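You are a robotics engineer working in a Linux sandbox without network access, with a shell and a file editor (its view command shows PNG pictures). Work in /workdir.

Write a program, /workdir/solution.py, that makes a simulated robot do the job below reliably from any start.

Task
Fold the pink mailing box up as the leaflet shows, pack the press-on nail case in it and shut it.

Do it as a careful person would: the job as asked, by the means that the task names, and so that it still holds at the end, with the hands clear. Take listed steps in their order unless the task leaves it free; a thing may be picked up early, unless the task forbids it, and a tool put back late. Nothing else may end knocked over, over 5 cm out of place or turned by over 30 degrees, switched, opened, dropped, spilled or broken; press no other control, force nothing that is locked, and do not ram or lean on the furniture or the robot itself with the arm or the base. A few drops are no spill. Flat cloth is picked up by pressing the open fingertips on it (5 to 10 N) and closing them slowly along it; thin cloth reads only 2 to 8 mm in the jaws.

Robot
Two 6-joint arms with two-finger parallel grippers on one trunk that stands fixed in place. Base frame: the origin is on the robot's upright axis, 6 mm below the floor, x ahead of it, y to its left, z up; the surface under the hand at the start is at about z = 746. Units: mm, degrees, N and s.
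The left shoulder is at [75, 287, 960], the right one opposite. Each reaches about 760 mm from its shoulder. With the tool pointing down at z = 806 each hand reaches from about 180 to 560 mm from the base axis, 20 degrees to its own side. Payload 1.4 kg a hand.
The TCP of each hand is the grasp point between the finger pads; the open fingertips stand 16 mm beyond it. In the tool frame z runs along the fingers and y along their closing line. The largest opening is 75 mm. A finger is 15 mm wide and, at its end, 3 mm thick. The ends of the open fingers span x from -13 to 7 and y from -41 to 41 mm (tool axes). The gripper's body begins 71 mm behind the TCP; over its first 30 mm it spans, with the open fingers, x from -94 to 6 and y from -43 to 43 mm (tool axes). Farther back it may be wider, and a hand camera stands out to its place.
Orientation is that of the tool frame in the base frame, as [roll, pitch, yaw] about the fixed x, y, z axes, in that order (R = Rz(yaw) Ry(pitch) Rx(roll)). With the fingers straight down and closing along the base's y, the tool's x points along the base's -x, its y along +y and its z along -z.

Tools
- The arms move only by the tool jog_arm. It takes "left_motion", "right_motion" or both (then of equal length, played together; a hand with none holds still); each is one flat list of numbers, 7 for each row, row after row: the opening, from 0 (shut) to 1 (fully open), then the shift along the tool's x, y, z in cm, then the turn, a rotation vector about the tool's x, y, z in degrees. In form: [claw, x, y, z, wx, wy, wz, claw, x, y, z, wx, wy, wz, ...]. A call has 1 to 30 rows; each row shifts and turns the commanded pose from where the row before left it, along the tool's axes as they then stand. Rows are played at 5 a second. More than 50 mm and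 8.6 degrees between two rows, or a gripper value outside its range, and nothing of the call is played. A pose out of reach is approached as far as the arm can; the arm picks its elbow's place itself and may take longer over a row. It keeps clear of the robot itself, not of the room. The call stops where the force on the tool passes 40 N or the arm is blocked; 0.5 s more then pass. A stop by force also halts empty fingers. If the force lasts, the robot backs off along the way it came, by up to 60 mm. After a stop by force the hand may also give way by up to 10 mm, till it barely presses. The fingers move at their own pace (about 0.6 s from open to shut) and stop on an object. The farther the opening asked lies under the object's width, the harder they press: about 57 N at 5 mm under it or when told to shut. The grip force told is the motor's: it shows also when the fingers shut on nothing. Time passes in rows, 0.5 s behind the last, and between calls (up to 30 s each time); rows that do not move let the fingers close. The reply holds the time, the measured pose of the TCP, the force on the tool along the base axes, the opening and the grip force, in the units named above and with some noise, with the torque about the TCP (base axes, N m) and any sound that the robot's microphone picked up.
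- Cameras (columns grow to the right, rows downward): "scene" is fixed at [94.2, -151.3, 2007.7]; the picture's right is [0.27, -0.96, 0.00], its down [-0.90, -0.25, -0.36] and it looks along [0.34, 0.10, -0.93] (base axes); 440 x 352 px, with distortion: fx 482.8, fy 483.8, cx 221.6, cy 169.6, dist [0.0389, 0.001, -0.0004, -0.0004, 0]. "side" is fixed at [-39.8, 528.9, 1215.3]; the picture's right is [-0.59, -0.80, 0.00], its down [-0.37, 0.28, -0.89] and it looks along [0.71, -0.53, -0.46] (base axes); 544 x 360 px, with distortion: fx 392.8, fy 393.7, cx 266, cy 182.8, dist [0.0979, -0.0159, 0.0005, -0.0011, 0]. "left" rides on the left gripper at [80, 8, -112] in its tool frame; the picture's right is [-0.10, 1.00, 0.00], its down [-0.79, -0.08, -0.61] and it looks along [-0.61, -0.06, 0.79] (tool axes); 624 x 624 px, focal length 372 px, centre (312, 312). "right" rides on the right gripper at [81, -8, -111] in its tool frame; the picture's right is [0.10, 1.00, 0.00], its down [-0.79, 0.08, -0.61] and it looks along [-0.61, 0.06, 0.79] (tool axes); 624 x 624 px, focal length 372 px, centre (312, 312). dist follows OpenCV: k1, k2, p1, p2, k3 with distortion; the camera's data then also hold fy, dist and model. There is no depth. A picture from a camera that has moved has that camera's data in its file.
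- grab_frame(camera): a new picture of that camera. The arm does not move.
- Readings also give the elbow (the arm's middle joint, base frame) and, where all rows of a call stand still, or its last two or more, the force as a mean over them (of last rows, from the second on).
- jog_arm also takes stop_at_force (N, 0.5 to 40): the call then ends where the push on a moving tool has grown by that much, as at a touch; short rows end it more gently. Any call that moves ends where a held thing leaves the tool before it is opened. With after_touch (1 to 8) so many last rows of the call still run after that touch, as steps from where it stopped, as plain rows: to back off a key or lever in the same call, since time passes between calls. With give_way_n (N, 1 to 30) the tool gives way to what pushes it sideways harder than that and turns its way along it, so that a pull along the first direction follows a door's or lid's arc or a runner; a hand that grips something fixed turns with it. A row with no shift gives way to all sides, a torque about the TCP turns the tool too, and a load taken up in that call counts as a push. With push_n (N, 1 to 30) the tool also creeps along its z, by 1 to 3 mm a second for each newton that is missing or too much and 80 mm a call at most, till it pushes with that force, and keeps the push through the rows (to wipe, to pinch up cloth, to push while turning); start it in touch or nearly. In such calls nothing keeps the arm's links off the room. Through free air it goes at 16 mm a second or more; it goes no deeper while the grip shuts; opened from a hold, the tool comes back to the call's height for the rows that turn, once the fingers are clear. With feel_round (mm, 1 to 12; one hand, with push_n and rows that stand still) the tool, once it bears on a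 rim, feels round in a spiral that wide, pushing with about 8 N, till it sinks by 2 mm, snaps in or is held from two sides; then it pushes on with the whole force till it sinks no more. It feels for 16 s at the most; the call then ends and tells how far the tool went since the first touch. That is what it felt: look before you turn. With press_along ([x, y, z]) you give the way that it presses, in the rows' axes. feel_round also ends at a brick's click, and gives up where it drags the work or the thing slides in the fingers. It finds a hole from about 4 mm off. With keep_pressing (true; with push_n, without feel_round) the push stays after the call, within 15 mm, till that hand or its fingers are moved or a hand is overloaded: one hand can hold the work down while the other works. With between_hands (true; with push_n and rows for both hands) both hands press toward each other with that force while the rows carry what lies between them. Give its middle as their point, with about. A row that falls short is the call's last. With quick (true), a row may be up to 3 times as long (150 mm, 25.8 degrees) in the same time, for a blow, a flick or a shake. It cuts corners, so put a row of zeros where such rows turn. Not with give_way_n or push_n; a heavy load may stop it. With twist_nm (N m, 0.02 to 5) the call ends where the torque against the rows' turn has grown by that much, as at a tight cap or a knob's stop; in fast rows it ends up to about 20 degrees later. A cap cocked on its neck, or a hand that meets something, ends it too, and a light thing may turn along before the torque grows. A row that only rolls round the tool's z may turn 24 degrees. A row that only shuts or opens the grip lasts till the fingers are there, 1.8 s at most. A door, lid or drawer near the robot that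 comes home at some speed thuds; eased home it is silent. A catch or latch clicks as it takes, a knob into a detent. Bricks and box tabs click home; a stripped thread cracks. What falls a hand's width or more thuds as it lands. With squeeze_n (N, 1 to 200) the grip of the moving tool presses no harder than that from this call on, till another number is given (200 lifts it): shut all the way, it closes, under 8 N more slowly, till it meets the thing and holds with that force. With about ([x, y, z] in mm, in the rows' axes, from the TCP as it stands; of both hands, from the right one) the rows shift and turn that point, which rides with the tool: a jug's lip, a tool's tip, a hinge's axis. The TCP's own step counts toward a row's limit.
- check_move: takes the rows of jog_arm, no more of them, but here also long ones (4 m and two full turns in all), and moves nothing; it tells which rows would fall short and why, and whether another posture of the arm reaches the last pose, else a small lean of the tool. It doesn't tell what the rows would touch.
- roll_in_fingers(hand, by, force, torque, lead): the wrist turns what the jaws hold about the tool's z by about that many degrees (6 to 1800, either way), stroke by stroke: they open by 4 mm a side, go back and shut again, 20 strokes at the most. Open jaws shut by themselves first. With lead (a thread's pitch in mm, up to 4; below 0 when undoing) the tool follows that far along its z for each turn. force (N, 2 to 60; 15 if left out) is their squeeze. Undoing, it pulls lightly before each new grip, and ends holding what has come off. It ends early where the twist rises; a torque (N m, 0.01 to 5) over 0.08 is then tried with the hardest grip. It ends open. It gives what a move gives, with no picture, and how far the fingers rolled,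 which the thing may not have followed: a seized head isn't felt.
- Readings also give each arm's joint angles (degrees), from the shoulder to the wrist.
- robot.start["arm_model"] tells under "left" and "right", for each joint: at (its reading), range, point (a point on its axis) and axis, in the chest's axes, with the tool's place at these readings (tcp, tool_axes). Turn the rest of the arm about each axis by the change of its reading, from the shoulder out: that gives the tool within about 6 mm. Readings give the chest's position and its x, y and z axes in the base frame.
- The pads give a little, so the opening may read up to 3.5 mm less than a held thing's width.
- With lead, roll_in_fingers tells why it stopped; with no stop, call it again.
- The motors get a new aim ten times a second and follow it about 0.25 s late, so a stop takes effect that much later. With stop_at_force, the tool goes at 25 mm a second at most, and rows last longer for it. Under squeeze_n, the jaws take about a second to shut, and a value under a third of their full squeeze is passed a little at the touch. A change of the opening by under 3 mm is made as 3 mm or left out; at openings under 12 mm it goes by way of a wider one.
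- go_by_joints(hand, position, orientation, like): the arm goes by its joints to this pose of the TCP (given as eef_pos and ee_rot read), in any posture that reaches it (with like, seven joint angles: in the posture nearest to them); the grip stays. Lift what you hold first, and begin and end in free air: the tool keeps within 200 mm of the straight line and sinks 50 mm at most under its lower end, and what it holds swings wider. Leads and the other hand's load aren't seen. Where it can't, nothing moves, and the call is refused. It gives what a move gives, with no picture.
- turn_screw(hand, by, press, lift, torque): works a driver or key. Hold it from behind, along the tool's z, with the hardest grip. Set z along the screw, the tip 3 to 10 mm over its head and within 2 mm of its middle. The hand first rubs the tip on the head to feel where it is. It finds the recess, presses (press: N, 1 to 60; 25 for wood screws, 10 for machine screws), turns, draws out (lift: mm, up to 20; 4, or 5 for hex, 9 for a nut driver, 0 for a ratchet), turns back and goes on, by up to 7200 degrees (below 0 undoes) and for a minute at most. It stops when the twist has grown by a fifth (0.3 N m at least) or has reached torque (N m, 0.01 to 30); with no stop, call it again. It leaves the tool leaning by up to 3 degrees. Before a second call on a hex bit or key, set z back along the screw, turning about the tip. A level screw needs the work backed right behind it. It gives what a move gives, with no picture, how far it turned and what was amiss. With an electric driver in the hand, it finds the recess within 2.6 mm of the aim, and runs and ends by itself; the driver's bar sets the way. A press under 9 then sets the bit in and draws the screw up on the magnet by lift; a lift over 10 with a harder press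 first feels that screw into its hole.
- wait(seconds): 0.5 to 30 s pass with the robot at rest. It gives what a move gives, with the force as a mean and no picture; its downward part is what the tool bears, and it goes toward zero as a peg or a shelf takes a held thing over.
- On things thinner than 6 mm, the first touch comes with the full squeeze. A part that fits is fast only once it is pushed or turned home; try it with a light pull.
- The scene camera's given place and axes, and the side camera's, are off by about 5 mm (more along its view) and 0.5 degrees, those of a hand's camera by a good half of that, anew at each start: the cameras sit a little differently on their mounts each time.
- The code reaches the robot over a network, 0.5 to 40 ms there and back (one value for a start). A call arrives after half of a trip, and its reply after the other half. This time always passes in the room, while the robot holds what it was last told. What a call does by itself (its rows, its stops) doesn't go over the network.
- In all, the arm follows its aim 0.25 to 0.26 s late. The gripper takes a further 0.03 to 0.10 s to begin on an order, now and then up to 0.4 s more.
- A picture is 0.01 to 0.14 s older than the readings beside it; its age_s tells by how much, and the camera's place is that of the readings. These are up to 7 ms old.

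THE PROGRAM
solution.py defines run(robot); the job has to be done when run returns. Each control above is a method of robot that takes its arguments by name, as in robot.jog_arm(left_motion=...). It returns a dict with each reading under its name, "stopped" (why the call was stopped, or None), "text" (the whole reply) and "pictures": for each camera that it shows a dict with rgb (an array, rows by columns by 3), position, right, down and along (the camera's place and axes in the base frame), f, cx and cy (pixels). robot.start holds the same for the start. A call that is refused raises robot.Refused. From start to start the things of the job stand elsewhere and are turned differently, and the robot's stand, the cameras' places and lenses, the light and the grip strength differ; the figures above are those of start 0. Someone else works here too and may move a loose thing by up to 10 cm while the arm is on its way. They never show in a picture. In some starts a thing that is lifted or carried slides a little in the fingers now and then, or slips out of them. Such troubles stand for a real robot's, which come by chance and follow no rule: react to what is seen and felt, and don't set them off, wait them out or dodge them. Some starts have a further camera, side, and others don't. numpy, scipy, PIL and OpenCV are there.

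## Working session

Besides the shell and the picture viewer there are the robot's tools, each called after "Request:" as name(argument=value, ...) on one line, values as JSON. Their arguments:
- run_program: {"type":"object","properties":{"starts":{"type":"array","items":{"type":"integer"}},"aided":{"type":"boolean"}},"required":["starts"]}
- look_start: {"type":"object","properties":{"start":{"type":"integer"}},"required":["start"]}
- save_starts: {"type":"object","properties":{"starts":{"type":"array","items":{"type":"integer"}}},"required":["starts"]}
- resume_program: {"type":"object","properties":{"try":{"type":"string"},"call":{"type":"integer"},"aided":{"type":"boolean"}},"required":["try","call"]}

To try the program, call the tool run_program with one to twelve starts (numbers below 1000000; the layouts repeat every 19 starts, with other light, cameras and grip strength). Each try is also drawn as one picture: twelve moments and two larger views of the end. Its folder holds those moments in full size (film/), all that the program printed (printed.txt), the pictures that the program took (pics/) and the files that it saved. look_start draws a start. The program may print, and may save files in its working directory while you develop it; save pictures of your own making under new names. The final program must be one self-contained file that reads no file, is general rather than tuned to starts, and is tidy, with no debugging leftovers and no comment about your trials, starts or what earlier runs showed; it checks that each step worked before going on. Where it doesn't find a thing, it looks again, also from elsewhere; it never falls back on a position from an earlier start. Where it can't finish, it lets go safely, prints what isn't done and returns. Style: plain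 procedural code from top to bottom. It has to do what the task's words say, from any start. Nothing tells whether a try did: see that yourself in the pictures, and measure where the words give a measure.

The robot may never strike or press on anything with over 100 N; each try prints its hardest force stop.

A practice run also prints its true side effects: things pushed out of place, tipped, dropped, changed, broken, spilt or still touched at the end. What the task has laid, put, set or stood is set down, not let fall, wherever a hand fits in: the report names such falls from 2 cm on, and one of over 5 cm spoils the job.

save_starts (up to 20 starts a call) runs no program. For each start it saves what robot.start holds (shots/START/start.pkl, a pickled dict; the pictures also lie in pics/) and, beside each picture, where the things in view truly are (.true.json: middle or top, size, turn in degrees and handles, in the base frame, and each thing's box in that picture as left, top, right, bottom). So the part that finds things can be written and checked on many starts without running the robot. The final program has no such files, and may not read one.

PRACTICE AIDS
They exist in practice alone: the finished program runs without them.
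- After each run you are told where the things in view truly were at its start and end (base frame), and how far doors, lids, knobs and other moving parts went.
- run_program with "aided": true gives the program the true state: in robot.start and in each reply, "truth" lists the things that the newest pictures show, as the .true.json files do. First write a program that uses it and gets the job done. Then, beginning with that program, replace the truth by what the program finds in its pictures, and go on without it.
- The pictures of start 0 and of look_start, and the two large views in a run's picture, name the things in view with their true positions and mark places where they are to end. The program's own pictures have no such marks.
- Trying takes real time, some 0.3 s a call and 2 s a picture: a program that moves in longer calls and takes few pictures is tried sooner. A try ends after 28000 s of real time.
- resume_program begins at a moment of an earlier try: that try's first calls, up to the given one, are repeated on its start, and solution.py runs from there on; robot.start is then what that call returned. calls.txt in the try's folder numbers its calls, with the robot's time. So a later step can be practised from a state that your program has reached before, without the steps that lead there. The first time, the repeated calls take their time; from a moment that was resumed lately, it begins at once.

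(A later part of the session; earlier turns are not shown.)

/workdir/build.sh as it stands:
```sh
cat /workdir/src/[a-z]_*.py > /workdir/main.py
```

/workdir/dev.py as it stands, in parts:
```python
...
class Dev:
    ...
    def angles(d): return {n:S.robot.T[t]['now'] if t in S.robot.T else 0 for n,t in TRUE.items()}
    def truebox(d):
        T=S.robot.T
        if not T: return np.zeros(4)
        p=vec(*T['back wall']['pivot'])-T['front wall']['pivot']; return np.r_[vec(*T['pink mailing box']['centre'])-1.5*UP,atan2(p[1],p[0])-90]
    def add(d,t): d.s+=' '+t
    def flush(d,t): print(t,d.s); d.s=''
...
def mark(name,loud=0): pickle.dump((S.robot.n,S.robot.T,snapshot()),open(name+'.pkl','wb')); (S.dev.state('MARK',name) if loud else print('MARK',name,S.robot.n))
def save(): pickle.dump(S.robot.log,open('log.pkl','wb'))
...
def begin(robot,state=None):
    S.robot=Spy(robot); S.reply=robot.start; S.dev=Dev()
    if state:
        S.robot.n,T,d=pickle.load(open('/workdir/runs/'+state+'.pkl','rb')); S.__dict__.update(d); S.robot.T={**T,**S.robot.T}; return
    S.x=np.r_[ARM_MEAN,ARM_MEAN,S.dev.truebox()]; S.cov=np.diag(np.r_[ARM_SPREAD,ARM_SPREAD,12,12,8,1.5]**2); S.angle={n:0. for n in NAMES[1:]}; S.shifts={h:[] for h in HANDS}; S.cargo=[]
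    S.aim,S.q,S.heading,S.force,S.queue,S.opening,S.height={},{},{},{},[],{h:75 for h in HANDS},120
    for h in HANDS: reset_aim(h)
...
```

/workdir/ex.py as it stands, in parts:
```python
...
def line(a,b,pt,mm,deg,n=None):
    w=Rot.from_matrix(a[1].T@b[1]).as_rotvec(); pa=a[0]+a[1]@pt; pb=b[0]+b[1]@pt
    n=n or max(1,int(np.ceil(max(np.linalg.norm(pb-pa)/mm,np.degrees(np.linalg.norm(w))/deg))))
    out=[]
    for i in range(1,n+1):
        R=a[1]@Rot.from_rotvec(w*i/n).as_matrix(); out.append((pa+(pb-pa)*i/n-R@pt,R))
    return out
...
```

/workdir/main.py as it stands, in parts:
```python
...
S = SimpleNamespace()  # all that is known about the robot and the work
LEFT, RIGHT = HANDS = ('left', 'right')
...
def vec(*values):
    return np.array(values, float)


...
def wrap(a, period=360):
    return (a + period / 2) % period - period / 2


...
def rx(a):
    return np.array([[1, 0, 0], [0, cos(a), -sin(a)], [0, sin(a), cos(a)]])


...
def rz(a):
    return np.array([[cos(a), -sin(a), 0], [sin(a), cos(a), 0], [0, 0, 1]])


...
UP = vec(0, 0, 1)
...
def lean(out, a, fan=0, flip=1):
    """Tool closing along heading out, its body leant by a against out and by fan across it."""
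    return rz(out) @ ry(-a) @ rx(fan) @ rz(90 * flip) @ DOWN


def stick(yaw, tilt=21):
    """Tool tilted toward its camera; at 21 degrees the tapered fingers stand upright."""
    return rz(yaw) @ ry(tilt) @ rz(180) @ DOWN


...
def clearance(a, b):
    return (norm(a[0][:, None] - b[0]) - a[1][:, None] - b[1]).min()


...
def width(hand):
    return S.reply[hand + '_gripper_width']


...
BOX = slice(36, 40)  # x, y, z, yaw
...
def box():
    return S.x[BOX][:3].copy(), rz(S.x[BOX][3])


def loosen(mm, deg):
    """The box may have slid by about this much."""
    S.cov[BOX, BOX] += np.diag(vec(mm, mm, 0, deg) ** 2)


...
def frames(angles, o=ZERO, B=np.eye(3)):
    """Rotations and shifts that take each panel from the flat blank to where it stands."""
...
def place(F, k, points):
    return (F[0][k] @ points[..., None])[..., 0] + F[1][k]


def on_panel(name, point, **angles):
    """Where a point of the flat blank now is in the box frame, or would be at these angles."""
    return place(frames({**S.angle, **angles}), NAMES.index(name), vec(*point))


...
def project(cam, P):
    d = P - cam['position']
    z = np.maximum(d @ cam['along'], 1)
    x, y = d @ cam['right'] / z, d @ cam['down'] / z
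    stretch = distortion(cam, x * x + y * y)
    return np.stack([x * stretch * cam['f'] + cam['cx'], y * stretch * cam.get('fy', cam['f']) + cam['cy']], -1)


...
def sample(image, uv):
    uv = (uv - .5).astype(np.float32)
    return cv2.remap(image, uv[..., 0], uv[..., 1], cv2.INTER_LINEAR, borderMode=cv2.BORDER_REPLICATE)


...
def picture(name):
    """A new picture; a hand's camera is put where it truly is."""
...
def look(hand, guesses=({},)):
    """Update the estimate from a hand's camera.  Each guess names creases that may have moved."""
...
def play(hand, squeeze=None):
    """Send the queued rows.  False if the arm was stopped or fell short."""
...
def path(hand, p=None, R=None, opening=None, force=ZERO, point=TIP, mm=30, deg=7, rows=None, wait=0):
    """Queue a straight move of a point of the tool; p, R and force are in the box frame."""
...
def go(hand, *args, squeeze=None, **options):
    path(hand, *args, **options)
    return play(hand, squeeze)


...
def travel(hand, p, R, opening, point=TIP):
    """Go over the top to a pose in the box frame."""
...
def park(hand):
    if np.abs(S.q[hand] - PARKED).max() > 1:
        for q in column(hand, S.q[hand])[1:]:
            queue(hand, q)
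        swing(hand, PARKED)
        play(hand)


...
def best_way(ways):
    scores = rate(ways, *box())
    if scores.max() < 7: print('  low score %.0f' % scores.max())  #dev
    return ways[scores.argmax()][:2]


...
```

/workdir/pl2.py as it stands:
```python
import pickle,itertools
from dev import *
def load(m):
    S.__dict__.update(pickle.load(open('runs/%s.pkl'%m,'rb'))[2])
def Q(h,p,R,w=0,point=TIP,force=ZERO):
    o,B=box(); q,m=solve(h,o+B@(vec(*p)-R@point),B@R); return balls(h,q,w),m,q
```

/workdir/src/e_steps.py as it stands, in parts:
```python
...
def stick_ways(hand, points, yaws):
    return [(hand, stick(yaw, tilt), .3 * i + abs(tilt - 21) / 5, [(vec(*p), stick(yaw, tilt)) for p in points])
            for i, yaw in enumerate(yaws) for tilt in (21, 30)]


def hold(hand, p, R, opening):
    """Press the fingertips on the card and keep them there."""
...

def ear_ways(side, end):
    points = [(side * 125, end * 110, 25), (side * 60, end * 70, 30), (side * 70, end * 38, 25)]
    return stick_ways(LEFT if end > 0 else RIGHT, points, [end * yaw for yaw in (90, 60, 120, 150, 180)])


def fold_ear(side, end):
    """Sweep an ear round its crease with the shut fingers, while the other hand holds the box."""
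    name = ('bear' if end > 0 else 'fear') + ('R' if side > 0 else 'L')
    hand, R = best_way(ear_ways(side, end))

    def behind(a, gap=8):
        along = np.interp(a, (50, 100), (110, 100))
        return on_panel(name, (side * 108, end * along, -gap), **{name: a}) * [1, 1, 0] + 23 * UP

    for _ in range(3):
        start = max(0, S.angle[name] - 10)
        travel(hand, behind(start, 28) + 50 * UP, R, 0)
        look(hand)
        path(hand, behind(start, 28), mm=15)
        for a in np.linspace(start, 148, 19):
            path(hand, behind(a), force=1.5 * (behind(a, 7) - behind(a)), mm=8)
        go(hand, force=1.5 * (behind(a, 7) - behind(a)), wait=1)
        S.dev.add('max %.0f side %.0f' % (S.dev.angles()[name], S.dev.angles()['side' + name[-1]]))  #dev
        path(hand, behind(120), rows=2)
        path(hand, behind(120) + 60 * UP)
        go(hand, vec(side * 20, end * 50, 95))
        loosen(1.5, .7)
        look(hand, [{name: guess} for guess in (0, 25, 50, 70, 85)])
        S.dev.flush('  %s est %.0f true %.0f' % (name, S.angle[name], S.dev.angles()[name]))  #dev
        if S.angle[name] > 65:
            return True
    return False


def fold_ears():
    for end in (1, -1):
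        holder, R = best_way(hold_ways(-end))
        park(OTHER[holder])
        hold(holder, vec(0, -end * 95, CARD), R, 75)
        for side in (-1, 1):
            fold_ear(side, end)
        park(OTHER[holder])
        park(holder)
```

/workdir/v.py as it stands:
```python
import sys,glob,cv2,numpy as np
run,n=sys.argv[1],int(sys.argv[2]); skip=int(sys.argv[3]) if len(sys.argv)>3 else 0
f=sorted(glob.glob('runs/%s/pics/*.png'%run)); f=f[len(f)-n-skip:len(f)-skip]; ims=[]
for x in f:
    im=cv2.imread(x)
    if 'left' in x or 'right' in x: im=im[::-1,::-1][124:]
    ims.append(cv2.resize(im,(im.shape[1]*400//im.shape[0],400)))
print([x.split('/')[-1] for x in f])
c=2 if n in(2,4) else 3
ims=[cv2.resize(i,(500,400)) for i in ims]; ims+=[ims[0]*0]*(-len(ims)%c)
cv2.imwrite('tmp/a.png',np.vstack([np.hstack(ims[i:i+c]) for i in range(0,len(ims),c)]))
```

Request:
resume_program(try="048_start9", call=434, aided=true)

```text
start 9: the program ran to its end; ended at 814 s after 17 calls; force stops 0; side effects: none; picture: runs/049_start9/film.png
truly, at the start (base frame, mm): pink mailing box middle [426.0, -8.0, 732.0], turned 30.0 degrees; press-on nail case middle [610.0, -260.0, 741.0], turned 13.0 degrees; pink mailing box inside top [425.0, -6.0, 733.0], turned 30.0 degrees; pink mailing box lid middle [337.0, 145.0, 732.0], turned to 0.0 degrees (shut 90.0, open 0.0); pink mailing box back wall middle [380.0, 71.0, 732.0], turned to -0.0 degrees (shut 90.0, open 0.0); pink mailing box left lid wing middle [251.0, 98.0, 732.0], turned to 0.0 degrees (shut 90.0, open 0.0); pink mailing box left back ear middle [287.0, 16.0, 732.0], turned to 0.0 degrees (shut 90.0, open 0.0); pink mailing box lid flap middle [297.0, 215.0, 732.0], turned to 0.0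 degrees (shut 90.0, open 0.0); pink mailing box left side middle [332.0, -62.0, 732.0], turned to 0.0 degrees (shut 90.0, open 0.0); pink mailing box right lid wing middle [421.0, 196.0, 732.0], turned to 0.0 degrees (shut 90.0, open 0.0); pink mailing box right back ear middle [474.0, 124.0, 732.0], turned to 0.0 degrees (shut 90.0, open 0.0); pink mailing box right side middle [519.0, 47.0, 732.0], turned to 0.0 degrees (shut 90.0, open 0.0); pink mailing box front wall middle [471.0, -86.0, 732.0], turned to -0.0 degrees (shut 90.0, open 0.0); pink mailing box left front ear middle [379.0, -142.0, 732.0], turned to -0.0 degrees (shut 90.0, open 0.0); pink mailing box wall top middle [484.0, -108.0, 732.0], turned to -0.0 degrees (shut 90.0, open 0.0); pink mailing box right front ear middle [566.0, -34.0, 732.0], turned to -0.0 degrees (shut 90.0, open 0.0)
truly, at the end (base frame, mm): pink mailing box middle [435.0, 85.0, 732.0], turned 16.0 degrees; press-on nail case middle [490.0, -84.0, 741.0], turned 12.0 degrees; pink mailing box inside top [434.0, 86.0, 733.0], turned 16.0 degrees; pink mailing box wall top middle [453.0, 21.0, 776.0], turned to 78.1 degrees (shut 90.0, open 0.0); pink mailing box inner wall middle [452.0, 25.0, 755.0], turned to 100.7 degrees (shut 90.0, open 0.0); pink mailing box front wall middle [454.0, 18.0, 753.0], turned to 89.5 degrees (shut 90.0, open 0.0); pink mailing box left side middle [351.0, 61.0, 753.0], turned to 88.6 degrees (shut 90.0, open 0.0); pink mailing box left front ear middle [395.0, 5.0, 754.0], turned to 89.5 degrees (shut 90.0, open 0.0); pink mailing box left back ear middle [354.0, 137.0, 754.0], turned to 75.3 degrees (shut 90.0, open 0.0); pink mailing box right side middle [518.0, 108.0, 753.0], turned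 to 89.1 degrees (shut 90.0, open 0.0); pink mailing box right front ear middle [510.0, 37.0, 754.0], turned to 89.5 degrees (shut 90.0, open 0.0); pink mailing box right back ear middle [476.0, 170.0, 754.0], turned to 76.6 degrees (shut 90.0, open 0.0); pink mailing box back wall middle [410.0, 172.0, 732.0], turned to 0.0 degrees (shut 90.0, open 0.0); pink mailing box lid middle [387.0, 254.0, 732.0], turned to -0.0 degrees (shut 90.0, open 0.0); pink mailing box left lid wing middle [309.0, 235.0, 748.0], turned to 95.7 degrees (shut 90.0, open 0.0); pink mailing box right lid wing middle [464.0, 279.0, 748.0], turned to 95.1 degrees (shut 90.0, open 0.0)
truly, parts that move: pink mailing box lid turns from 90 (shut) to 0 (open) degrees: 0 at the start, -0.2 to 0 on the way, -0 at the end; pink mailing box back wall turns from 90 (shut) to 0 (open) degrees: -0 at the start, -0.1 to 0.2 on the way, 0 at the end; pink mailing box left lid wing turns from 90 (shut) to 0 (open) degrees: 0 at the start, 0 to 172 on the way, 95.7 at the end; pink mailing box left back ear turns from 90 (shut) to 0 (open) degrees: 0 at the start, 0 to 75.4 on the way, 75.3 at the end; pink mailing box lid flap turns from 90 (shut) to 0 (open) degrees: 0 at the start, 0 to 172 on the way, 95.4 at the end; pink mailing box left side turns from 90 (shut) to 0 (open) degrees: 0 at the start, 0 to 88.7 on the way, 88.6 at the end; pink mailing box right lid wing turns from 90 (shut) to 0 (open) degrees: 0 at the start, 0 to 172 on the way, 95.1 at the end; pink mailing box right back ear turns from 90 (shut) to 0 (open) degrees: 0 at the start, 0 to 76.8 on the way, 76.6 at the end
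0.1
True
{'name': 'press-on nail case', 'centre': [490.0, -84.0, 741.0], 'size': [112.0, 54.0, 22.0], 'yaw': 12.0, 'tilt': 0, 'foot_top_z': [730.0, 752.0]}
MARK case #451 [435.  85. 730.  16.] est [ 3. -0. -1.  0.] front=90(90) top=78(90) inner=101(90) flap=95(96) sideL=89(90) fearL=90(90) bearL=75(75) wingL=96(95) sideR=89(90) fearR=90(90) bearR=77(79) wingR=95(96)
```

```bash
cd /workdir && python3 v.py 049_start9 6; cat runs/049_start9/calls.txt | tail -18 | cut -c1-150
```

```text
['498_scene.png', '500_right.png', '502_right.png', '505_right.png', '508_right.png', '513_right.png']
434 787.7 s grab_frame
435 791.3 s jog_arm
436 791.3 s grab_frame
437 794.6 s jog_arm
438 794.6 s grab_frame
439 795.5 s jog_arm
440 795.5 s grab_frame
441 797.3 s jog_arm
442 803.2 s jog_arm
443 803.2 s grab_frame
444 805.7 s jog_arm
445 807.6 s jog_arm
446 807.7 s grab_frame
447 810.0 s jog_arm
448 810.9 s jog_arm
449 812.4 s jog_arm
450 813.5 s jog_arm
451 813.5 s grab_frame
```

View /workdir/tmp/a.png

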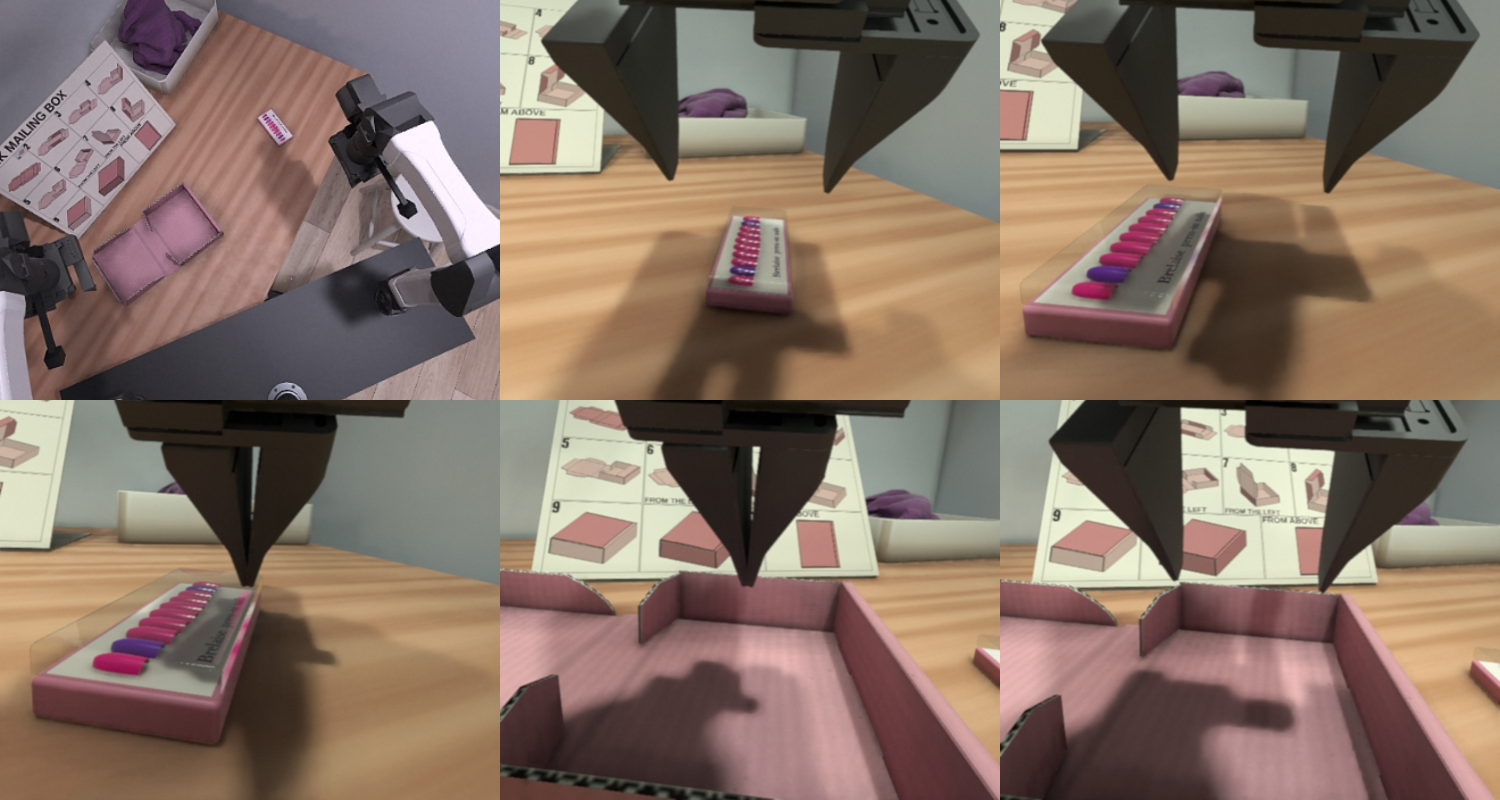

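```bash
cd /workdir && cat > solution.py <<'E'
import sys; sys.path.insert(0,'/workdir')
from dev import *
def s4(tag):
    A=S.dev.angles(); print(tag,'| b %.0f l %.0f f %.0f w %.0f %.0f e %.0f %.0f s %.0f %.0f t %.0f'%tuple(A[n] for n in ('back','lid','flap','wingL','wingR','bearL','bearR','sideL','sideR','top')),S.dev.truebox().round())
def run(robot):
    begin(robot,'049_start9/case')
    c=S.robot.T['press-on nail case']; o,B=box()
    p=B.T@(vec(*c['centre'])-o); p[2]=8; yaw=c['yaw']-S.x[BOX][3]
    ways=[(RIGHT,(fan,flip),abs(fan)/10,[(p,lean(yaw+90,0,fan,flip))]) for fan in range(-40,41,10) for flip in (1,-1)]
    h,(fan,flip)=best_way(ways); R=lean(yaw+90,0,fan,flip); p[:2]+=(R@vec(0,0,10))[:2]
    travel(h,p-R@vec(0,0,50),R,75); picture(h)
    go(h,p,mm=12,wait=1); go(h,opening=0,wait=4,squeeze=20); print(width(h)); picture(h)
    R2=stick(180,20); q=vec(0,0,11)+R2@vec(0,0,10)*[1,1,0]; R2=rz(wrap(-yaw,180))@R
    path(h,p+60*UP); go(h,q+60*UP,R2); picture(h)
    go(h,q,mm=10,wait=1); go(h,q,force=-4*UP,rows=2); go(h,opening=70,wait=4); go(h,q+70*UP); picture(h)
    park(h); picture('scene')
    print(S.robot.T['press-on nail case']); mark('case',1)
    # hold
    H=lean(-90,-35,10,1); p=vec(0,-12,25)
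    travel(RIGHT,p+50*UP,H,0); look(RIGHT); go(RIGHT,p+UP,mm=10); go(RIGHT,p,force=-14*UP,rows=3); s4('hold')
    # lift by the flap
    g=lambda b:on_panel('flap',(0,255,1.5),back=b,flap=90)
    L=lambda b:rx(b*.6-5)@stick(180,0)
    travel(LEFT,g(0)+60*UP,L(0),30); look(LEFT); go(LEFT,g(0),mm=12); go(LEFT,opening=0,wait=4,squeeze=15); mark('grip')
    for b in range(10,71,10):
        go(LEFT,g(b),L(b),mm=12,wait=2); s4(b)
    picture('right'); mark('lifted')
    save()
E
```

```text
(no output)
```

Request:
resume_program(try="049_start9", call=451, aided=true)

```text
start 9: the program ran to its end; ended at 855 s after 30 calls; force stops 0; side effects: nail box flap is still touched; nail case is still touched; picture: runs/050_start9/film.png
truly, at the start (base frame, mm): pink mailing box middle [426.0, -8.0, 732.0], turned 30.0 degrees; press-on nail case middle [610.0, -260.0, 741.0], turned 13.0 degrees; pink mailing box inside top [425.0, -6.0, 733.0], turned 30.0 degrees; pink mailing box lid middle [337.0, 145.0, 732.0], turned to 0.0 degrees (shut 90.0, open 0.0); pink mailing box back wall middle [380.0, 71.0, 732.0], turned to -0.0 degrees (shut 90.0, open 0.0); pink mailing box left lid wing middle [251.0, 98.0, 732.0], turned to 0.0 degrees (shut 90.0, open 0.0); pink mailing box left back ear middle [287.0, 16.0, 732.0], turned to 0.0 degrees (shut 90.0, open 0.0); pink mailing box lid flap middle [297.0, 215.0, 732.0], turned to 0.0 degrees (shut 90.0, open 0.0); pink mailing box left side middle [332.0, -62.0, 732.0], turned to 0.0 degrees (shut 90.0, open 0.0); pink mailing box right lid wing middle [421.0, 196.0, 732.0], turned to 0.0 degrees (shut 90.0, open 0.0); pink mailing box right back ear middle [474.0, 124.0, 732.0], turned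 to 0.0 degrees (shut 90.0, open 0.0); pink mailing box right side middle [519.0, 47.0, 732.0], turned to 0.0 degrees (shut 90.0, open 0.0); pink mailing box front wall middle [471.0, -86.0, 732.0], turned to -0.0 degrees (shut 90.0, open 0.0); pink mailing box left front ear middle [379.0, -142.0, 732.0], turned to -0.0 degrees (shut 90.0, open 0.0); pink mailing box wall top middle [484.0, -108.0, 732.0], turned to -0.0 degrees (shut 90.0, open 0.0); pink mailing box right front ear middle [566.0, -34.0, 732.0], turned to -0.0 degrees (shut 90.0, open 0.0)
truly, at the end (base frame, mm): pink mailing box middle [448.0, 83.0, 732.0], turned 8.0 degrees; press-on nail case middle [445.0, 84.0, 744.0], turned 8.0 degrees; pink mailing box inside top [447.0, 85.0, 733.0], turned 8.0 degrees; pink mailing box lid flap middle [437.0, 161.0, 875.0], turned to 16.1 degrees (shut 90.0, open 0.0); pink mailing box inner wall middle [456.0, 21.0, 755.0], turned to 100.7 degrees (shut 90.0, open 0.0); pink mailing box wall top middle [457.0, 18.0, 775.0], turned to 78.1 degrees (shut 90.0, open 0.0); pink mailing box front wall middle [457.0, 14.0, 753.0], turned to 89.5 degrees (shut 90.0, open 0.0); pink mailing box left front ear middle [397.0, 10.0, 754.0], turned to 89.9 degrees (shut 90.0, open 0.0); pink mailing box left side middle [361.0, 71.0, 753.0], turned to 88.3 degrees (shut 90.0, open 0.0); pink mailing box lid middle [434.0, 181.0, 797.0], turned to 97.9 degrees (shut 90.0, open 0.0); pink mailing box right side middle [534.0, 95.0, 753.0], turned to 88.3 degrees (shut 90.0, open 0.0); pink mailing box left back ear middle [375.0, 143.0, 754.0], turned to 80.3 degrees (shut 90.0, open 0.0); pink mailing box left lid wing middle [356.0, 154.0, 797.0], turned to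 95.7 degrees (shut 90.0, open 0.0); pink mailing box right back ear middle [500.0, 161.0, 754.0], turned to 80.2 degrees (shut 90.0, open 0.0); pink mailing box back wall middle [435.0, 173.0, 733.0], turned to 3.4 degrees (shut 90.0, open 0.0); pink mailing box right lid wing middle [516.0, 176.0, 797.0], turned to 95.0 degrees (shut 90.0, open 0.0)
truly, parts that move: pink mailing box lid turns from 90 (shut) to 0 (open) degrees: 0 at the start, 0 to 97.9 on the way, 97.9 at the end; pink mailing box back wall turns from 90 (shut) to 0 (open) degrees: -0 at the start, -0 to 21 on the way, 3.4 at the end; pink mailing box left lid wing turns from 90 (shut) to 0 (open) degrees: 0 at the start, 0 to 95.7 on the way, 95.7 at the end; pink mailing box left back ear turns from 90 (shut) to 0 (open) degrees: 0 at the start, 0 to 80.3 on the way, 80.3 at the end; pink mailing box lid flap turns from 90 (shut) to 0 (open) degrees: 0 at the start, 0 to 95.4 on the way, 16.1 at the end; pink mailing box left side turns from 90 (shut) to 0 (open) degrees: 0 at the start, 0 to 88.6 on the way, 88.3 at the end; pink mailing box right lid wing turns from 90 (shut) to 0 (open) degrees: 0 at the start, 0 to 95.1 on the way, 95 at the end; pink mailing box right back ear turns from 90 (shut) to 0 (open) degrees: 0 at the start, 0 to 80.2 on the way, 80.2 at the end
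53.6
{'name': 'press-on nail case', 'centre': [432.0, 85.0, 744.0], 'size': [112.0, 54.0, 22.0], 'yaw': 16.0, 'tilt': 0, 'foot_top_z': [733.0, 755.0]}
MARK case #465 [435.  85. 730.  16.] est [ 3. -0. -1.  0.] front=90(90) top=78(90) inner=101(90) flap=95(96) sideL=89(90) fearL=90(90) bearL=75(75) wingL=96(95) sideR=89(90) fearR=90(90) bearR=77(79) wingR=95(96)
hold | b -0 l -0 f 95 w 96 95 e 75 77 s 89 89 t 78 [435.  85. 730.  16.]
MARK grip 473
10 | b 7 l 5 f 79 w 96 95 e 75 77 s 89 89 t 78 [435.  85. 730.  16.]
20 | b 13 l 10 f 74 w 96 95 e 75 77 s 89 89 t 78 [435.  85. 730.  16.]
30 | b 18 l 16 f 70 w 96 95 e 76 77 s 88 89 t 78 [435.  85. 730.  16.]
40 | b 19 l 27 f 63 w 96 95 e 76 77 s 88 88 t 78 [435.  85. 730.  16.]
50 | b 20 l 38 f 57 w 96 95 e 77 77 s 88 88 t 78 [435.  85. 730.  16.]
  unreachable 478 l -4
60 | b 21 l 52 f 48 w 96 95 e 77 78 s 88 88 t 78 [435.  85. 730.  15.]
  unreachable 479 l -20
70 | b 3 l 98 f 16 w 96 95 e 80 80 s 88 88 t 78 [448.  83. 730.   8.]
MARK lifted 481
```

```bash
cd /workdir && python3 - <<'E'
s=open('src/e_steps.py').read()
a=s.index('def ear_ways'); b=s.index('def fold_ears')
s=s[:a]+'''def ear_ways(side, end):
    points = [(side * 125, end * 110, 25), (side * 92, end * 70, 30), (side * 84, end * 38, 22)]
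    return stick_ways(LEFT if end > 0 else RIGHT, points, [end * yaw for yaw in (90, 80, 100, 110)])


def fold_ear(side, end):
    """Sweep an ear round its crease with one finger, then pinch it flat against its side."""
    name = ('bear' if end > 0 else 'fear') + ('R' if side > 0 else 'L')
    hand, R = best_way(ear_ways(side, end))

    def behind(a, gap=8):
        along = np.interp(a, (50, 100), (110, 102))
        return on_panel(name, (side * 108, end * along, -gap), **{name: a}) * [1, 1, 0] + 23 * UP

    def toe(opening):
        return vec(0, -side * np.sign(R[0, 1]) * opening / 2, 16)

    for _ in range(3):
        start = max(0, S.angle[name] - 10)
        travel(hand, behind(start, 28) + 50 * UP, R, 0)
        look(hand)
        path(hand, behind(start, 28), mm=15)
        for a in np.linspace(start, 140, 18):
            opening = np.interp(a, (start + 10, max(70, start + 15)), (0, 66))
            path(hand, behind(a), None, opening, 1.5 * (behind(a, 7) - behind(a)), toe(opening), mm=8)
        play(hand)
        S.dev.add('swept %.0f side %.0f' % (S.dev.angles()[name], S.dev.angles()['side' + name[-1]]))  #dev
        for opening in (58, 50, 42):
            path(hand, behind(a), None, opening, point=toe(opening), rows=1)
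        for opening in (34, 26, 18, 10):
            path(hand, vec(side * (88 - opening / 2), end * 36, 22), None, opening, rows=1)
        go(hand, opening=4, wait=3, squeeze=25)
        S.dev.add('max %.0f side %.0f w %.0f' % (S.dev.angles()[name], S.dev.angles()['side' + name[-1]], width(hand)))  #dev
        for opening in (16, 28, 40, 52):
            path(hand, vec(side * 88, end * 38, 22), None, opening, rows=1)
        path(hand, vec(side * 88, end * 42, 85), mm=12)
        go(hand, vec(side * 20, end * 50, 95))
        loosen(1.5, .7)
        look(hand, [{name: guess} for guess in (0, 25, 50, 70, 90)])
        S.dev.flush('  %s est %.0f true %.0f' % (name, S.angle[name], S.dev.angles()[name]))  #dev
        if S.angle[name] > 82:
            return True
    return False


'''+s[b:]
open('src/e_steps.py','w').write(s)
E
sh build.sh
cat >> dev.py <<'E'
def s4(tag):
    A=S.dev.angles(); print(tag,'| b %.0f l %.0f f %.0f w %.0f %.0f e %.0f %.0f s %.0f %.0f t %.0f'%tuple(A[n] for n in ('back','lid','flap','wingL','wingR','bearL','bearR','sideL','sideR','top')),S.dev.truebox().round())
E
cat > solution.py <<'E'
import sys; sys.path.insert(0,'/workdir')
from dev import *
def run(robot):
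    begin(robot,'048_start9/wingR')
    park(LEFT)
    hold(RIGHT,vec(0,-30,3),lean(-90,-8,10,1),0)
    for side in (-1,1): fold_ear(side,1)
    park(LEFT); mark('ears',1)
    for k in range(3):
        c=S.robot.T['press-on nail case']; o,B=box()
        p=B.T@(vec(*c['centre'])-o); p[2]=8; yaw=c['yaw']-S.x[BOX][3]
        ways=[(RIGHT,(fan,flip),abs(fan)/10,[(p,lean(yaw+90,0,fan,flip))]) for fan in range(-40,41,10) for flip in (1,-1)]
        h,(fan,flip)=best_way(ways); R=lean(yaw+90,0,fan,flip); p[:2]+=(R@vec(0,0,10))[:2]
        (go if k else travel)(h,p-R@vec(0,0,40),R,75); picture(h)
    go(h,p,mm=12,wait=1); go(h,opening=0,wait=4,squeeze=20); print(width(h)); picture(h)
    q=vec(0,0,11); R2=rz(wrap(-yaw,180))@R
    path(h,p+60*UP); go(h,q+60*UP,R2); picture(h)
    go(h,q,mm=10,wait=1); go(h,q,force=-4*UP,rows=2); go(h,opening=70,wait=4); go(h,q+70*UP); picture(h)
    mark('case',1)
    H=lean(-90,-35,10,1); p=vec(0,-12,25)
    travel(RIGHT,p+50*UP,H,0); look(RIGHT); go(RIGHT,p+UP,mm=10); go(RIGHT,p,force=-14*UP,rows=3); s4('hold')
    g=lambda b:on_panel('wingR',(100,195,1.5),back=b,wingR=90)
    L=lambda b:stick(90,25-b)
    travel(LEFT,g(0)+60*UP,L(0),30); look(LEFT); go(LEFT,g(0),mm=12); go(LEFT,opening=0,wait=4,squeeze=15); mark('grip')
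    for b in range(10,41,10):
        go(LEFT,g(b),L(b),mm=12,wait=1); s4(b)
    go(LEFT,opening=30,wait=3); go(LEFT,g(40)+50*UP); s4('free'); picture('right'); mark('lifted')
    save()
E
```

```text
(no output)
```

Request:
resume_program(try="048_start9", call=434, aided=true)

```text
start 9: the program ran to its end; ended at 901 s after 64 calls; force stops 0; side effects: nail case is still touched; picture: runs/051_start9/film.png
truly, at the start (base frame, mm): pink mailing box middle [426.0, -8.0, 732.0], turned 30.0 degrees; press-on nail case middle [610.0, -260.0, 741.0], turned 13.0 degrees; pink mailing box inside top [425.0, -6.0, 733.0], turned 30.0 degrees; pink mailing box lid middle [337.0, 145.0, 732.0], turned to 0.0 degrees (shut 90.0, open 0.0); pink mailing box back wall middle [380.0, 71.0, 732.0], turned to -0.0 degrees (shut 90.0, open 0.0); pink mailing box left lid wing middle [251.0, 98.0, 732.0], turned to 0.0 degrees (shut 90.0, open 0.0); pink mailing box left back ear middle [287.0, 16.0, 732.0], turned to 0.0 degrees (shut 90.0, open 0.0); pink mailing box lid flap middle [297.0, 215.0, 732.0], turned to 0.0 degrees (shut 90.0, open 0.0); pink mailing box left side middle [332.0, -62.0, 732.0], turned to 0.0 degrees (shut 90.0, open 0.0); pink mailing box right lid wing middle [421.0, 196.0, 732.0], turned to 0.0 degrees (shut 90.0, open 0.0); pink mailing box right back ear middle [474.0, 124.0, 732.0], turned to 0.0 degrees (shut 90.0, open 0.0); pink mailing box right side middle [519.0, 47.0, 732.0], turned to 0.0 degrees (shut 90.0, open 0.0); pink mailing box front wall middle [471.0, -86.0, 732.0], turned to -0.0 degrees (shut 90.0, open 0.0); pink mailing box left front ear middle [379.0, -142.0, 732.0], turned to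 -0.0 degrees (shut 90.0, open 0.0); pink mailing box wall top middle [484.0, -108.0, 732.0], turned to -0.0 degrees (shut 90.0, open 0.0); pink mailing box right front ear middle [566.0, -34.0, 732.0], turned to -0.0 degrees (shut 90.0, open 0.0)
truly, at the end (base frame, mm): pink mailing box middle [434.0, 84.0, 732.0], turned 16.0 degrees; press-on nail case middle [430.0, 81.0, 744.0], turned 17.0 degrees; pink mailing box inside top [433.0, 85.0, 733.0], turned 16.0 degrees; pink mailing box inner wall middle [451.0, 24.0, 755.0], turned to 100.8 degrees (shut 90.0, open 0.0); pink mailing box wall top middle [452.0, 20.0, 775.0], turned to 78.1 degrees (shut 90.0, open 0.0); pink mailing box front wall middle [453.0, 17.0, 753.0], turned to 89.5 degrees (shut 90.0, open 0.0); pink mailing box left front ear middle [395.0, 4.0, 754.0], turned to 89.5 degrees (shut 90.0, open 0.0); pink mailing box right front ear middle [510.0, 37.0, 754.0], turned to 89.9 degrees (shut 90.0, open 0.0); pink mailing box left side middle [350.0, 60.0, 753.0], turned to 88.9 degrees (shut 90.0, open 0.0); pink mailing box right side middle [518.0, 108.0, 753.0], turned to 88.3 degrees (shut 90.0, open 0.0); pink mailing box left back ear middle [356.0, 129.0, 754.0], turned to 92.1 degrees (shut 90.0, open 0.0); pink mailing box right back ear middle [475.0, 170.0, 754.0], turned to 77.0 degrees (shut 90.0, open 0.0); pink mailing box back wall middle [409.0, 171.0, 733.0], turned to 4.2 degrees (shut 90.0, open 0.0); pink mailing box right lid wing middle [463.0, 277.0, 757.0], turned to 90.4 degrees (shut 90.0, open 0.0); pink mailing box lid flap middle [368.0, 311.0, 763.0], turned to 95.2 degrees (shut 90.0, open 0.0); pink mailing box lid middle [385.0, 253.0, 740.0], turned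 to 0.8 degrees (shut 90.0, open 0.0)
truly, parts that move: pink mailing box lid turns from 90 (shut) to 0 (open) degrees: 0 at the start, -0.2 to 16.4 on the way, 0.8 at the end; pink mailing box back wall turns from 90 (shut) to 0 (open) degrees: -0 at the start, -0 to 24.7 on the way, 4.2 at the end; pink mailing box left lid wing turns from 90 (shut) to 0 (open) degrees: 0 at the start, 0 to 95.7 on the way, 95.6 at the end; pink mailing box left back ear turns from 90 (shut) to 0 (open) degrees: 0 at the start, 0 to 172 on the way, 92.1 at the end; pink mailing box lid flap turns from 90 (shut) to 0 (open) degrees: 0 at the start, 0 to 95.4 on the way, 95.2 at the end; pink mailing box left side turns from 90 (shut) to 0 (open) degrees: 0 at the start, 0 to 88.9 on the way, 88.9 at the end; pink mailing box right lid wing turns from 90 (shut) to 0 (open) degrees: 0 at the start, 0 to 95.1 on the way, 90.4 at the end; pink mailing box right back ear turns from 90 (shut) to 0 (open) degrees: 0 at the start, 0 to 110.6 on the way, 77 at the end
  hold [-3.4 -3.1 -3.5]
  bearL est 92 true 92  swept 126 side 88 max 172 side 89 w 7
  ! 448 left  ['row 27 (row 27: the arm would meet the other arm; short by 3.0 mm and 0.0 degrees)']
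  ! 450 left  ['row 6 (row 6: the arm would meet the other arm; short by 4.0 mm and 0.0 degrees)']
  ! 452 left  ['row 1 (row 1: the arm would meet the other arm; short by 8.0 mm and 0.0 degrees)']
  bearR est 77 true 77  swept 100 side 88 max 77 side 92 w 20
  bearR est 77 true 77  swept 111 side 91 max 105 side 89 w 50
  bearR est 77 true 77  swept 109 side 88 max 108 side 88 w 49
MARK ears #467 [436.  85. 730.  16.] est [ 2. -3. -1.  0.] front=90(90) top=78(90) inner=101(90) flap=95(96) sideL=89(89) fearL=90(90) bearL=92(92) wingL=96(97) sideR=88(88) fearR=90(90) bearR=77(77) wingR=95(95)
53.6
MARK case #483 [435.  84. 730.  15.] est [ 3. -2. -1.  0.] front=90(90) top=78(90) inner=101(90) flap=95(96) sideL=89(89) fearL=90(90) bearL=92(92) wingL=96(97) sideR=88(88) fearR=90(90) bearR=77(77) wingR=95(95)
hold | b -0 l -0 f 95 w 96 95 e 92 77 s 89 88 t 78 [435.  84. 730.  15.]
MARK grip 491
10 | b 9 l 1 f 95 w 96 90 e 92 77 s 89 88 t 78 [434.  84. 730.  16.]
20 | b 15 l 6 f 95 w 96 90 e 92 77 s 89 88 t 78 [434.  84. 730.  16.]
30 | b 21 l 10 f 95 w 96 90 e 92 77 s 89 88 t 78 [434.  84. 730.  16.]
40 | b 25 l 16 f 95 w 96 90 e 92 78 s 89 88 t 78 [434.  84. 730.  16.]
free | b 4 l 1 f 95 w 96 90 e 92 77 s 89 88 t 78 [434.  84. 730.  16.]
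MARK lifted 498
```

```bash
cd /workdir && python3 - <<'E'
s=open('solution.py').read()
s=s.replace("hold(RIGHT,vec(0,-30,3),lean(-90,-8,10,1),0)","hold(RIGHT,vec(-20,-45,3),lean(-90,-2,25,1),0)")
s=s.replace("range(10,41,10)","range(10,61,10)").replace("stick(90,25-b)","stick(90,25-b*.9)").replace("g(40)+50*UP","g(60)+L(60)@vec(0,0,-40)")
s=s.replace("    save()","""    def on(t,d=100):
        b=min(t,90); return on_panel('lid',(0,112+d,0),back=b,lid=t-b)
    P=lambda t:stick(-90,np.interp(t,(60,170),(-45,0)))
    travel(LEFT,on(8,150),P(0),60); look(LEFT,[dict(back=b,lid=3) for b in (10,20,30)]); s4('behind'); mark('behind')
    go(LEFT,on(12),P(0),mm=15)
    for t in range(20,131,10):
        go(LEFT,on(t),P(t),mm=12,wait=1); s4(t)
    picture('left'); picture('right'); mark('swept')
    save()""")
open('solution.py','w').write(s)
E
cat > t7.py <<'E'
from pl2 import *
load('051_start9/lifted')
def on(t,d=100):
    b=min(t,90); return on_panel('lid',(0,112+d,0),back=b,lid=t-b)
P=lambda t:stick(-90,np.interp(t,(60,170),(-45,0)))
H=Q(RIGHT,(0,-12,25),lean(-90,-35,10,1))
print(P(0).round(2), stick(90,25).round(2))
for t in range(10,181,20):
    a=Q(LEFT,on(t),P(t),60); b=Q(LEFT,on(t),stick(90,np.interp(t,(60,170),(45,25))),60); c=Q(LEFT,on(t),lean(90,np.interp(t,(60,170),(-45,-25)),0,-1),0)
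    print(t,*['%.0f c%.0f %s |'%(x[1],clearance(x[0],H[0]),x[2].round()) for x in (a,b,c)])
E
python3 t7.py
```

```text
[[-0.  -1.   0. ]
 [-0.7  0.  -0.7]
 [ 0.7 -0.  -0.7]] [[ 0.   1.  -0. ]
 [ 0.9 -0.  -0.4]
 [-0.4  0.  -0.9]]
10 39 c222 [-27.  45. 120.  28.  45.  71.] | 25 c216 [-16.  31. 125.  26.  44. -93.] | 29 c223 [-21.  43. 111.  32.  44. -10.] |
30 40 c210 [-24.  35. 122.  33.  44.  75.] | 29 c209 [-13.  22. 124.  33.  44. -89.] | 31 c211 [-18.  35. 112.  37.  44.  -7.] |
50 35 c179 [-18.  27. 123.  34.  44.  83.] | 37 c180 [ -7.  16. 121.  35.  44. -81.] | 33 c181 [-13.  29. 111.  39.  44.   1.] |
70 22 c137 [ -9.  20. 123.  33.  48.  96.] | 46 c138 [  2.  14. 118.  34.  48. -70.] | 38 c139 [ -5.  25. 110.  37.  46.  11.] |
90 10 c90 [  3.  18. 118.  34.  58. 108.] | 52 c91 [ 11.  16. 112.  33.  54. -60.] | 42 c93 [  4.  25. 106.  36.  52.  21.] |
110 2 c55 [ 12.  20. 111.  38.  67. 116.] | 55 c57 [ 17.  20. 106.  33.  59. -55.] | 46 c58 [ 10.  27. 102.  35.  57.  27.] |
130 -4 c21 [ 19.  26. 103.  43.  75. 122.] | 55 c23 [ 22.  26. 101.  33.  64. -51.] | 50 c26 [15. 32. 97. 35. 61. 31.] |
150 -9 c-27 [ 24.  34.  94.  48.  82. 127.] | 55 c3 [ 26.  33.  96.  33.  68. -48.] | 52 c15 [18. 37. 93. 34. 65. 34.] |
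170 -12 c-32 [ 28.  43.  85.  54.  89. 130.] | 56 c-0 [ 29.  39.  92.  32.  71. -47.] | 54 c3 [21. 43. 90. 33. 69. 36.] |
```

```bash
cd /workdir && python3 - <<'E'
s=open('solution.py').read()
s=s.replace("P=lambda t:stick(-90,np.interp(t,(60,170),(-45,0)))","P=lambda t:lean(90,np.interp(t,(60,170),(-48,-15)),10,-1)")
s=s.replace("travel(LEFT,on(8,150),P(0),60)","travel(LEFT,on(5,160),P(0),0)").replace("go(LEFT,on(12),P(0),mm=15)","path(LEFT,on(2,150)); go(LEFT,on(2),P(0),mm=15)")
open('solution.py','w').write(s)
E
python3 -c "
from main import *
print(lean(90,-48,10,-1).round(2),lean(-90,-2,25,1).round(2))"
```

```text
[[-0.98 -0.   -0.17]
 [ 0.13  0.67 -0.73]
 [ 0.12 -0.74 -0.66]] [[-0.91 -0.    0.42]
 [ 0.01  1.    0.03]
 [-0.42  0.03 -0.91]]
```

```bash
cd /workdir && sed -i 's/(-48,-15)),10,-1)/(-48,-15)),-10,-1)/' solution.py
```

```text
(no output)
```

Request:
resume_program(try="048_start9", call=434, aided=true)

```text
start 9: the program ran to its end; ended at 964 s after 107 calls; force stops 0; side effects: none; picture: runs/052_start9/film.png
truly, at the start (base frame, mm): pink mailing box middle [426.0, -8.0, 732.0], turned 30.0 degrees; press-on nail case middle [610.0, -260.0, 741.0], turned 13.0 degrees; pink mailing box inside top [425.0, -6.0, 733.0], turned 30.0 degrees; pink mailing box lid middle [337.0, 145.0, 732.0], turned to 0.0 degrees (shut 90.0, open 0.0); pink mailing box back wall middle [380.0, 71.0, 732.0], turned to -0.0 degrees (shut 90.0, open 0.0); pink mailing box left lid wing middle [251.0, 98.0, 732.0], turned to 0.0 degrees (shut 90.0, open 0.0); pink mailing box left back ear middle [287.0, 16.0, 732.0], turned to 0.0 degrees (shut 90.0, open 0.0); pink mailing box lid flap middle [297.0, 215.0, 732.0], turned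 to 0.0 degrees (shut 90.0, open 0.0); pink mailing box left side middle [332.0, -62.0, 732.0], turned to 0.0 degrees (shut 90.0, open 0.0); pink mailing box right lid wing middle [421.0, 196.0, 732.0], turned to 0.0 degrees (shut 90.0, open 0.0); pink mailing box right back ear middle [474.0, 124.0, 732.0], turned to 0.0 degrees (shut 90.0, open 0.0); pink mailing box right side middle [519.0, 47.0, 732.0], turned to 0.0 degrees (shut 90.0, open 0.0); pink mailing box front wall middle [471.0, -86.0, 732.0], turned to -0.0 degrees (shut 90.0, open 0.0); pink mailing box left front ear middle [379.0, -142.0, 732.0], turned to -0.0 degrees (shut 90.0, open 0.0); pink mailing box wall top middle [484.0, -108.0, 732.0], turned to -0.0 degrees (shut 90.0, open 0.0); pink mailing box right front ear middle [566.0, -34.0, 732.0], turned to -0.0 degrees (shut 90.0, open 0.0)
truly, at the end (base frame, mm): pink mailing box middle [561.0, -10.0, 732.0], turned 29.0 degrees; press-on nail case middle [610.0, -260.0, 741.0], turned 13.0 degrees; pink mailing box inside top [560.0, -8.0, 734.0], turned 29.0 degrees; pink mailing box left back ear middle [465.0, 26.0, 754.0], turned to 58.4 degrees (shut 90.0, open 0.0); pink mailing box back wall middle [517.0, 69.0, 732.0], turned to -0.9 degrees (shut 90.0, open 0.0); pink mailing box left lid wing middle [404.0, 107.0, 749.0], turned to 95.5 degrees (shut 90.0, open 0.0); pink mailing box lid middle [475.0, 144.0, 733.0], turned to 2.1 degrees (shut 90.0, open 0.0); pink mailing box right back ear middle [581.0, 88.0, 754.0], turned to 65.7 degrees (shut 90.0, open 0.0); pink mailing box left side middle [485.0, -52.0, 754.0], turned to 88.3 degrees (shut 90.0, open 0.0); pink mailing box right lid wing middle [545.0, 185.0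, 750.0], turned to 95.2 degrees (shut 90.0, open 0.0); pink mailing box lid flap middle [445.0, 198.0, 752.0], turned to 95.2 degrees (shut 90.0, open 0.0); pink mailing box right side middle [637.0, 32.0, 754.0], turned to 89.0 degrees (shut 90.0, open 0.0); pink mailing box wall top middle [593.0, -68.0, 776.0], turned to 78.0 degrees (shut 90.0, open 0.0); pink mailing box inner wall middle [592.0, -64.0, 755.0], turned to 100.8 degrees (shut 90.0, open 0.0); pink mailing box left front ear middle [541.0, -97.0, 754.0], turned to 89.9 degrees (shut 90.0, open 0.0); pink mailing box front wall middle [595.0, -70.0, 753.0], turned to 89.5 degrees (shut 90.0, open 0.0)
truly, parts that move: pink mailing box lid turns from 90 (shut) to 0 (open) degrees: 0 at the start, -0.1 to 17.6 on the way, 2.1 at the end; pink mailing box back wall turns from 90 (shut) to 0 (open) degrees: -0 at the start, -0.9 to 7.7 on the way, -0.9 at the end; pink mailing box left lid wing turns from 90 (shut) to 0 (open) degrees: 0 at the start, 0 to 95.7 on the way, 95.5 at the end; pink mailing box left back ear turns from 90 (shut) to 0 (open) degrees: 0 at the start, 0 to 111.3 on the way, 58.4 at the end; pink mailing box lid flap turns from 90 (shut) to 0 (open) degrees: 0 at the start, 0 to 95.4 on the way, 95.2 at the end; pink mailing box left side turns from 90 (shut) to 0 (open) degrees: 0 at the start, 0 to 88.7 on the way, 88.3 at the end; pink mailing box right lid wing turns from 90 (shut) to 0 (open) degrees: 0 at the start, 0 to 105.9 on the way, 95.2 at the end; pink mailing box right back ear turns from 90 (shut) to 0 (open) degrees: 0 at the start, 0 to 77 on the way, 65.7 at the end
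 by 32.0 mm and 1.0 degrees)']
  ! 481 left stopped in row 11 (left hand): the arm was blocked (arm near the other arm); the commanded []
  bearR est 61 true 60  swept 60 side 89 max 60 side 89 w 14
  ! 488 left stopped in row 12 (left hand): the arm was blocked (arm near the other arm); the commanded ['row 11 (row 11: the arm would meet the other arm; short by 7.0 mm and 0.0 degrees)']
  bearR est 67 true 66  swept 66 side 89 max 66 side 89 w 14
MARK ears #491 [441.  70. 730.  19.] est [ 3. -0. -1.  0.] front=90(89) top=78(90) inner=101(90) flap=95(96) sideL=88(89) fearL=90(90) bearL=58(42) wingL=96(97) sideR=89(89) fearR=90(90) bearR=66(67) wingR=95(96)
0.0
MARK case #507 [441.  70. 730.  19.] est [ 3. -0. -1.  0.] front=90(89) top=78(90) inner=101(90) flap=95(96) sideL=88(89) fearL=90(90) bearL=58(42) wingL=96(97) sideR=89(89) fearR=90(90) bearR=66(67) wingR=95(96)
hold | b 0 l -0 f 95 w 96 95 e 58 66 s 88 89 t 78 [441.  70. 730.  19.]
MARK grip 515
10 | b 2 l 3 f 95 w 96 90 e 58 66 s 88 89 t 78 [443.  68. 734.  19.]
20 | b 5 l 7 f 95 w 96 90 e 58 66 s 88 89 t 78 [445.  64. 738.  18.]
30 | b 8 l 11 f 95 w 96 90 e 58 66 s 88 89 t 78 [447.  61. 740.  18.]
40 | b 8 l 15 f 95 w 96 90 e 58 66 s 88 89 t 78 [450.  52. 742.  18.]
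50 | b 8 l 18 f 95 w 96 90 e 58 66 s 88 89 t 78 [454.  40. 746.  18.]
  unreachable 520 l -22
60 | b 8 l 15 f 95 w 96 106 e 58 66 s 88 89 t 78 [560. -10. 742. -55.]
free | b -1 l 2 f 95 w 96 95 e 58 66 s 88 89 t 78 [561. -10. 730. -55.]
MARK lifted 524
  look 526 l 0.19 15 [-3.2  8.8 -0.  -0.   0.   2.2]
behind | b -1 l 2 f 95 w 96 95 e 58 66 s 88 89 t 78 [561. -10. 730.  29.]
MARK behind 526
20 | b -1 l 2 f 95 w 96 95 e 58 66 s 88 89 t 78 [561. -10. 730.  29.]
30 | b -1 l 2 f 95 w 96 95 e 58 66 s 88 89 t 78 [561. -10. 730.  29.]
40 | b -1 l 2 f 95 w 96 95 e 58 66 s 88 89 t 78 [561. -10. 730.  29.]
50 | b -1 l 2 f 95 w 96 95 e 58 66 s 88 89 t 78 [561. -10. 730.  29.]
60 | b -1 l 2 f 95 w 96 95 e 58 66 s 88 89 t 78 [561. -10. 730.  29.]
70 | b -1 l 2 f 95 w 96 95 e 58 66 s 88 89 t 78 [561. -10. 730.  29.]
80 | b -1 l 2 f 95 w 96 95 e 58 66 s 88 89 t 78 [561. -10. 730.  29.]
90 | b -1 l 2 f 95 w 96 95 e 58 66 s 88 89 t 78 [561. -10. 730.  29.]
100 | b -1 l 2 f 95 w 96 95 e 58 66 s 88 89 t 78 [561. -10. 730.  29.]
110 | b -1 l 2 f 95 w 96 95 e 58 66 s 88 89 t 78 [561. -10. 730.  29.]
120 | b -1 l 2 f 95 w 96 95 e 58 66 s 88 89 t 78 [561. -10. 730.  29.]
130 | b -1 l 2 f 95 w 96 95 e 58 66 s 88 89 t 78 [561. -10. 730.  29.]
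MARK swept 541
```

```bash
cd /workdir && cat > t7.py <<'E'
import json,glob
from pl2 import *
S.angle={n:0. for n in NAMES[1:]}
ims=[]
X,Y=np.meshgrid(np.arange(950,50,-3.5),np.arange(650,-480,-3.5),indexing='ij')
for n in range(19):
    st=pickle.load(open('shots/%d/start.pkl'%n,'rb')); cam={k:np.array(v) if isinstance(v,(list,tuple)) else v for k,v in st['pictures']['scene'].items()}
    im=sample(cam['rgb'],project(cam,np.stack([X,Y,X*0+740],-1)))[...,::-1].copy()
    F=frames(S.angle,vec(410,50,0),rz(15))
    for k,a,b in EDGES:
        P=place(F,k,np.c_[[a,b],[0,0]]); U=np.c_[(650-P[:,1])/3.5,(950-P[:,0])/3.5].astype(int)
        cv2.line(im,tuple(U[0]),tuple(U[1]),(0,255,0),1)
    cv2.putText(im,str(n),(5,20),0,.7,(0,0,255),2); ims.append(im)
ims.append(ims[0]*0)
cv2.imwrite('tmp/a.png',np.vstack([np.hstack(ims[i:i+5]) for i in range(0,20,5)]))
E
python3 t7.py
```

```text
(no output)
```

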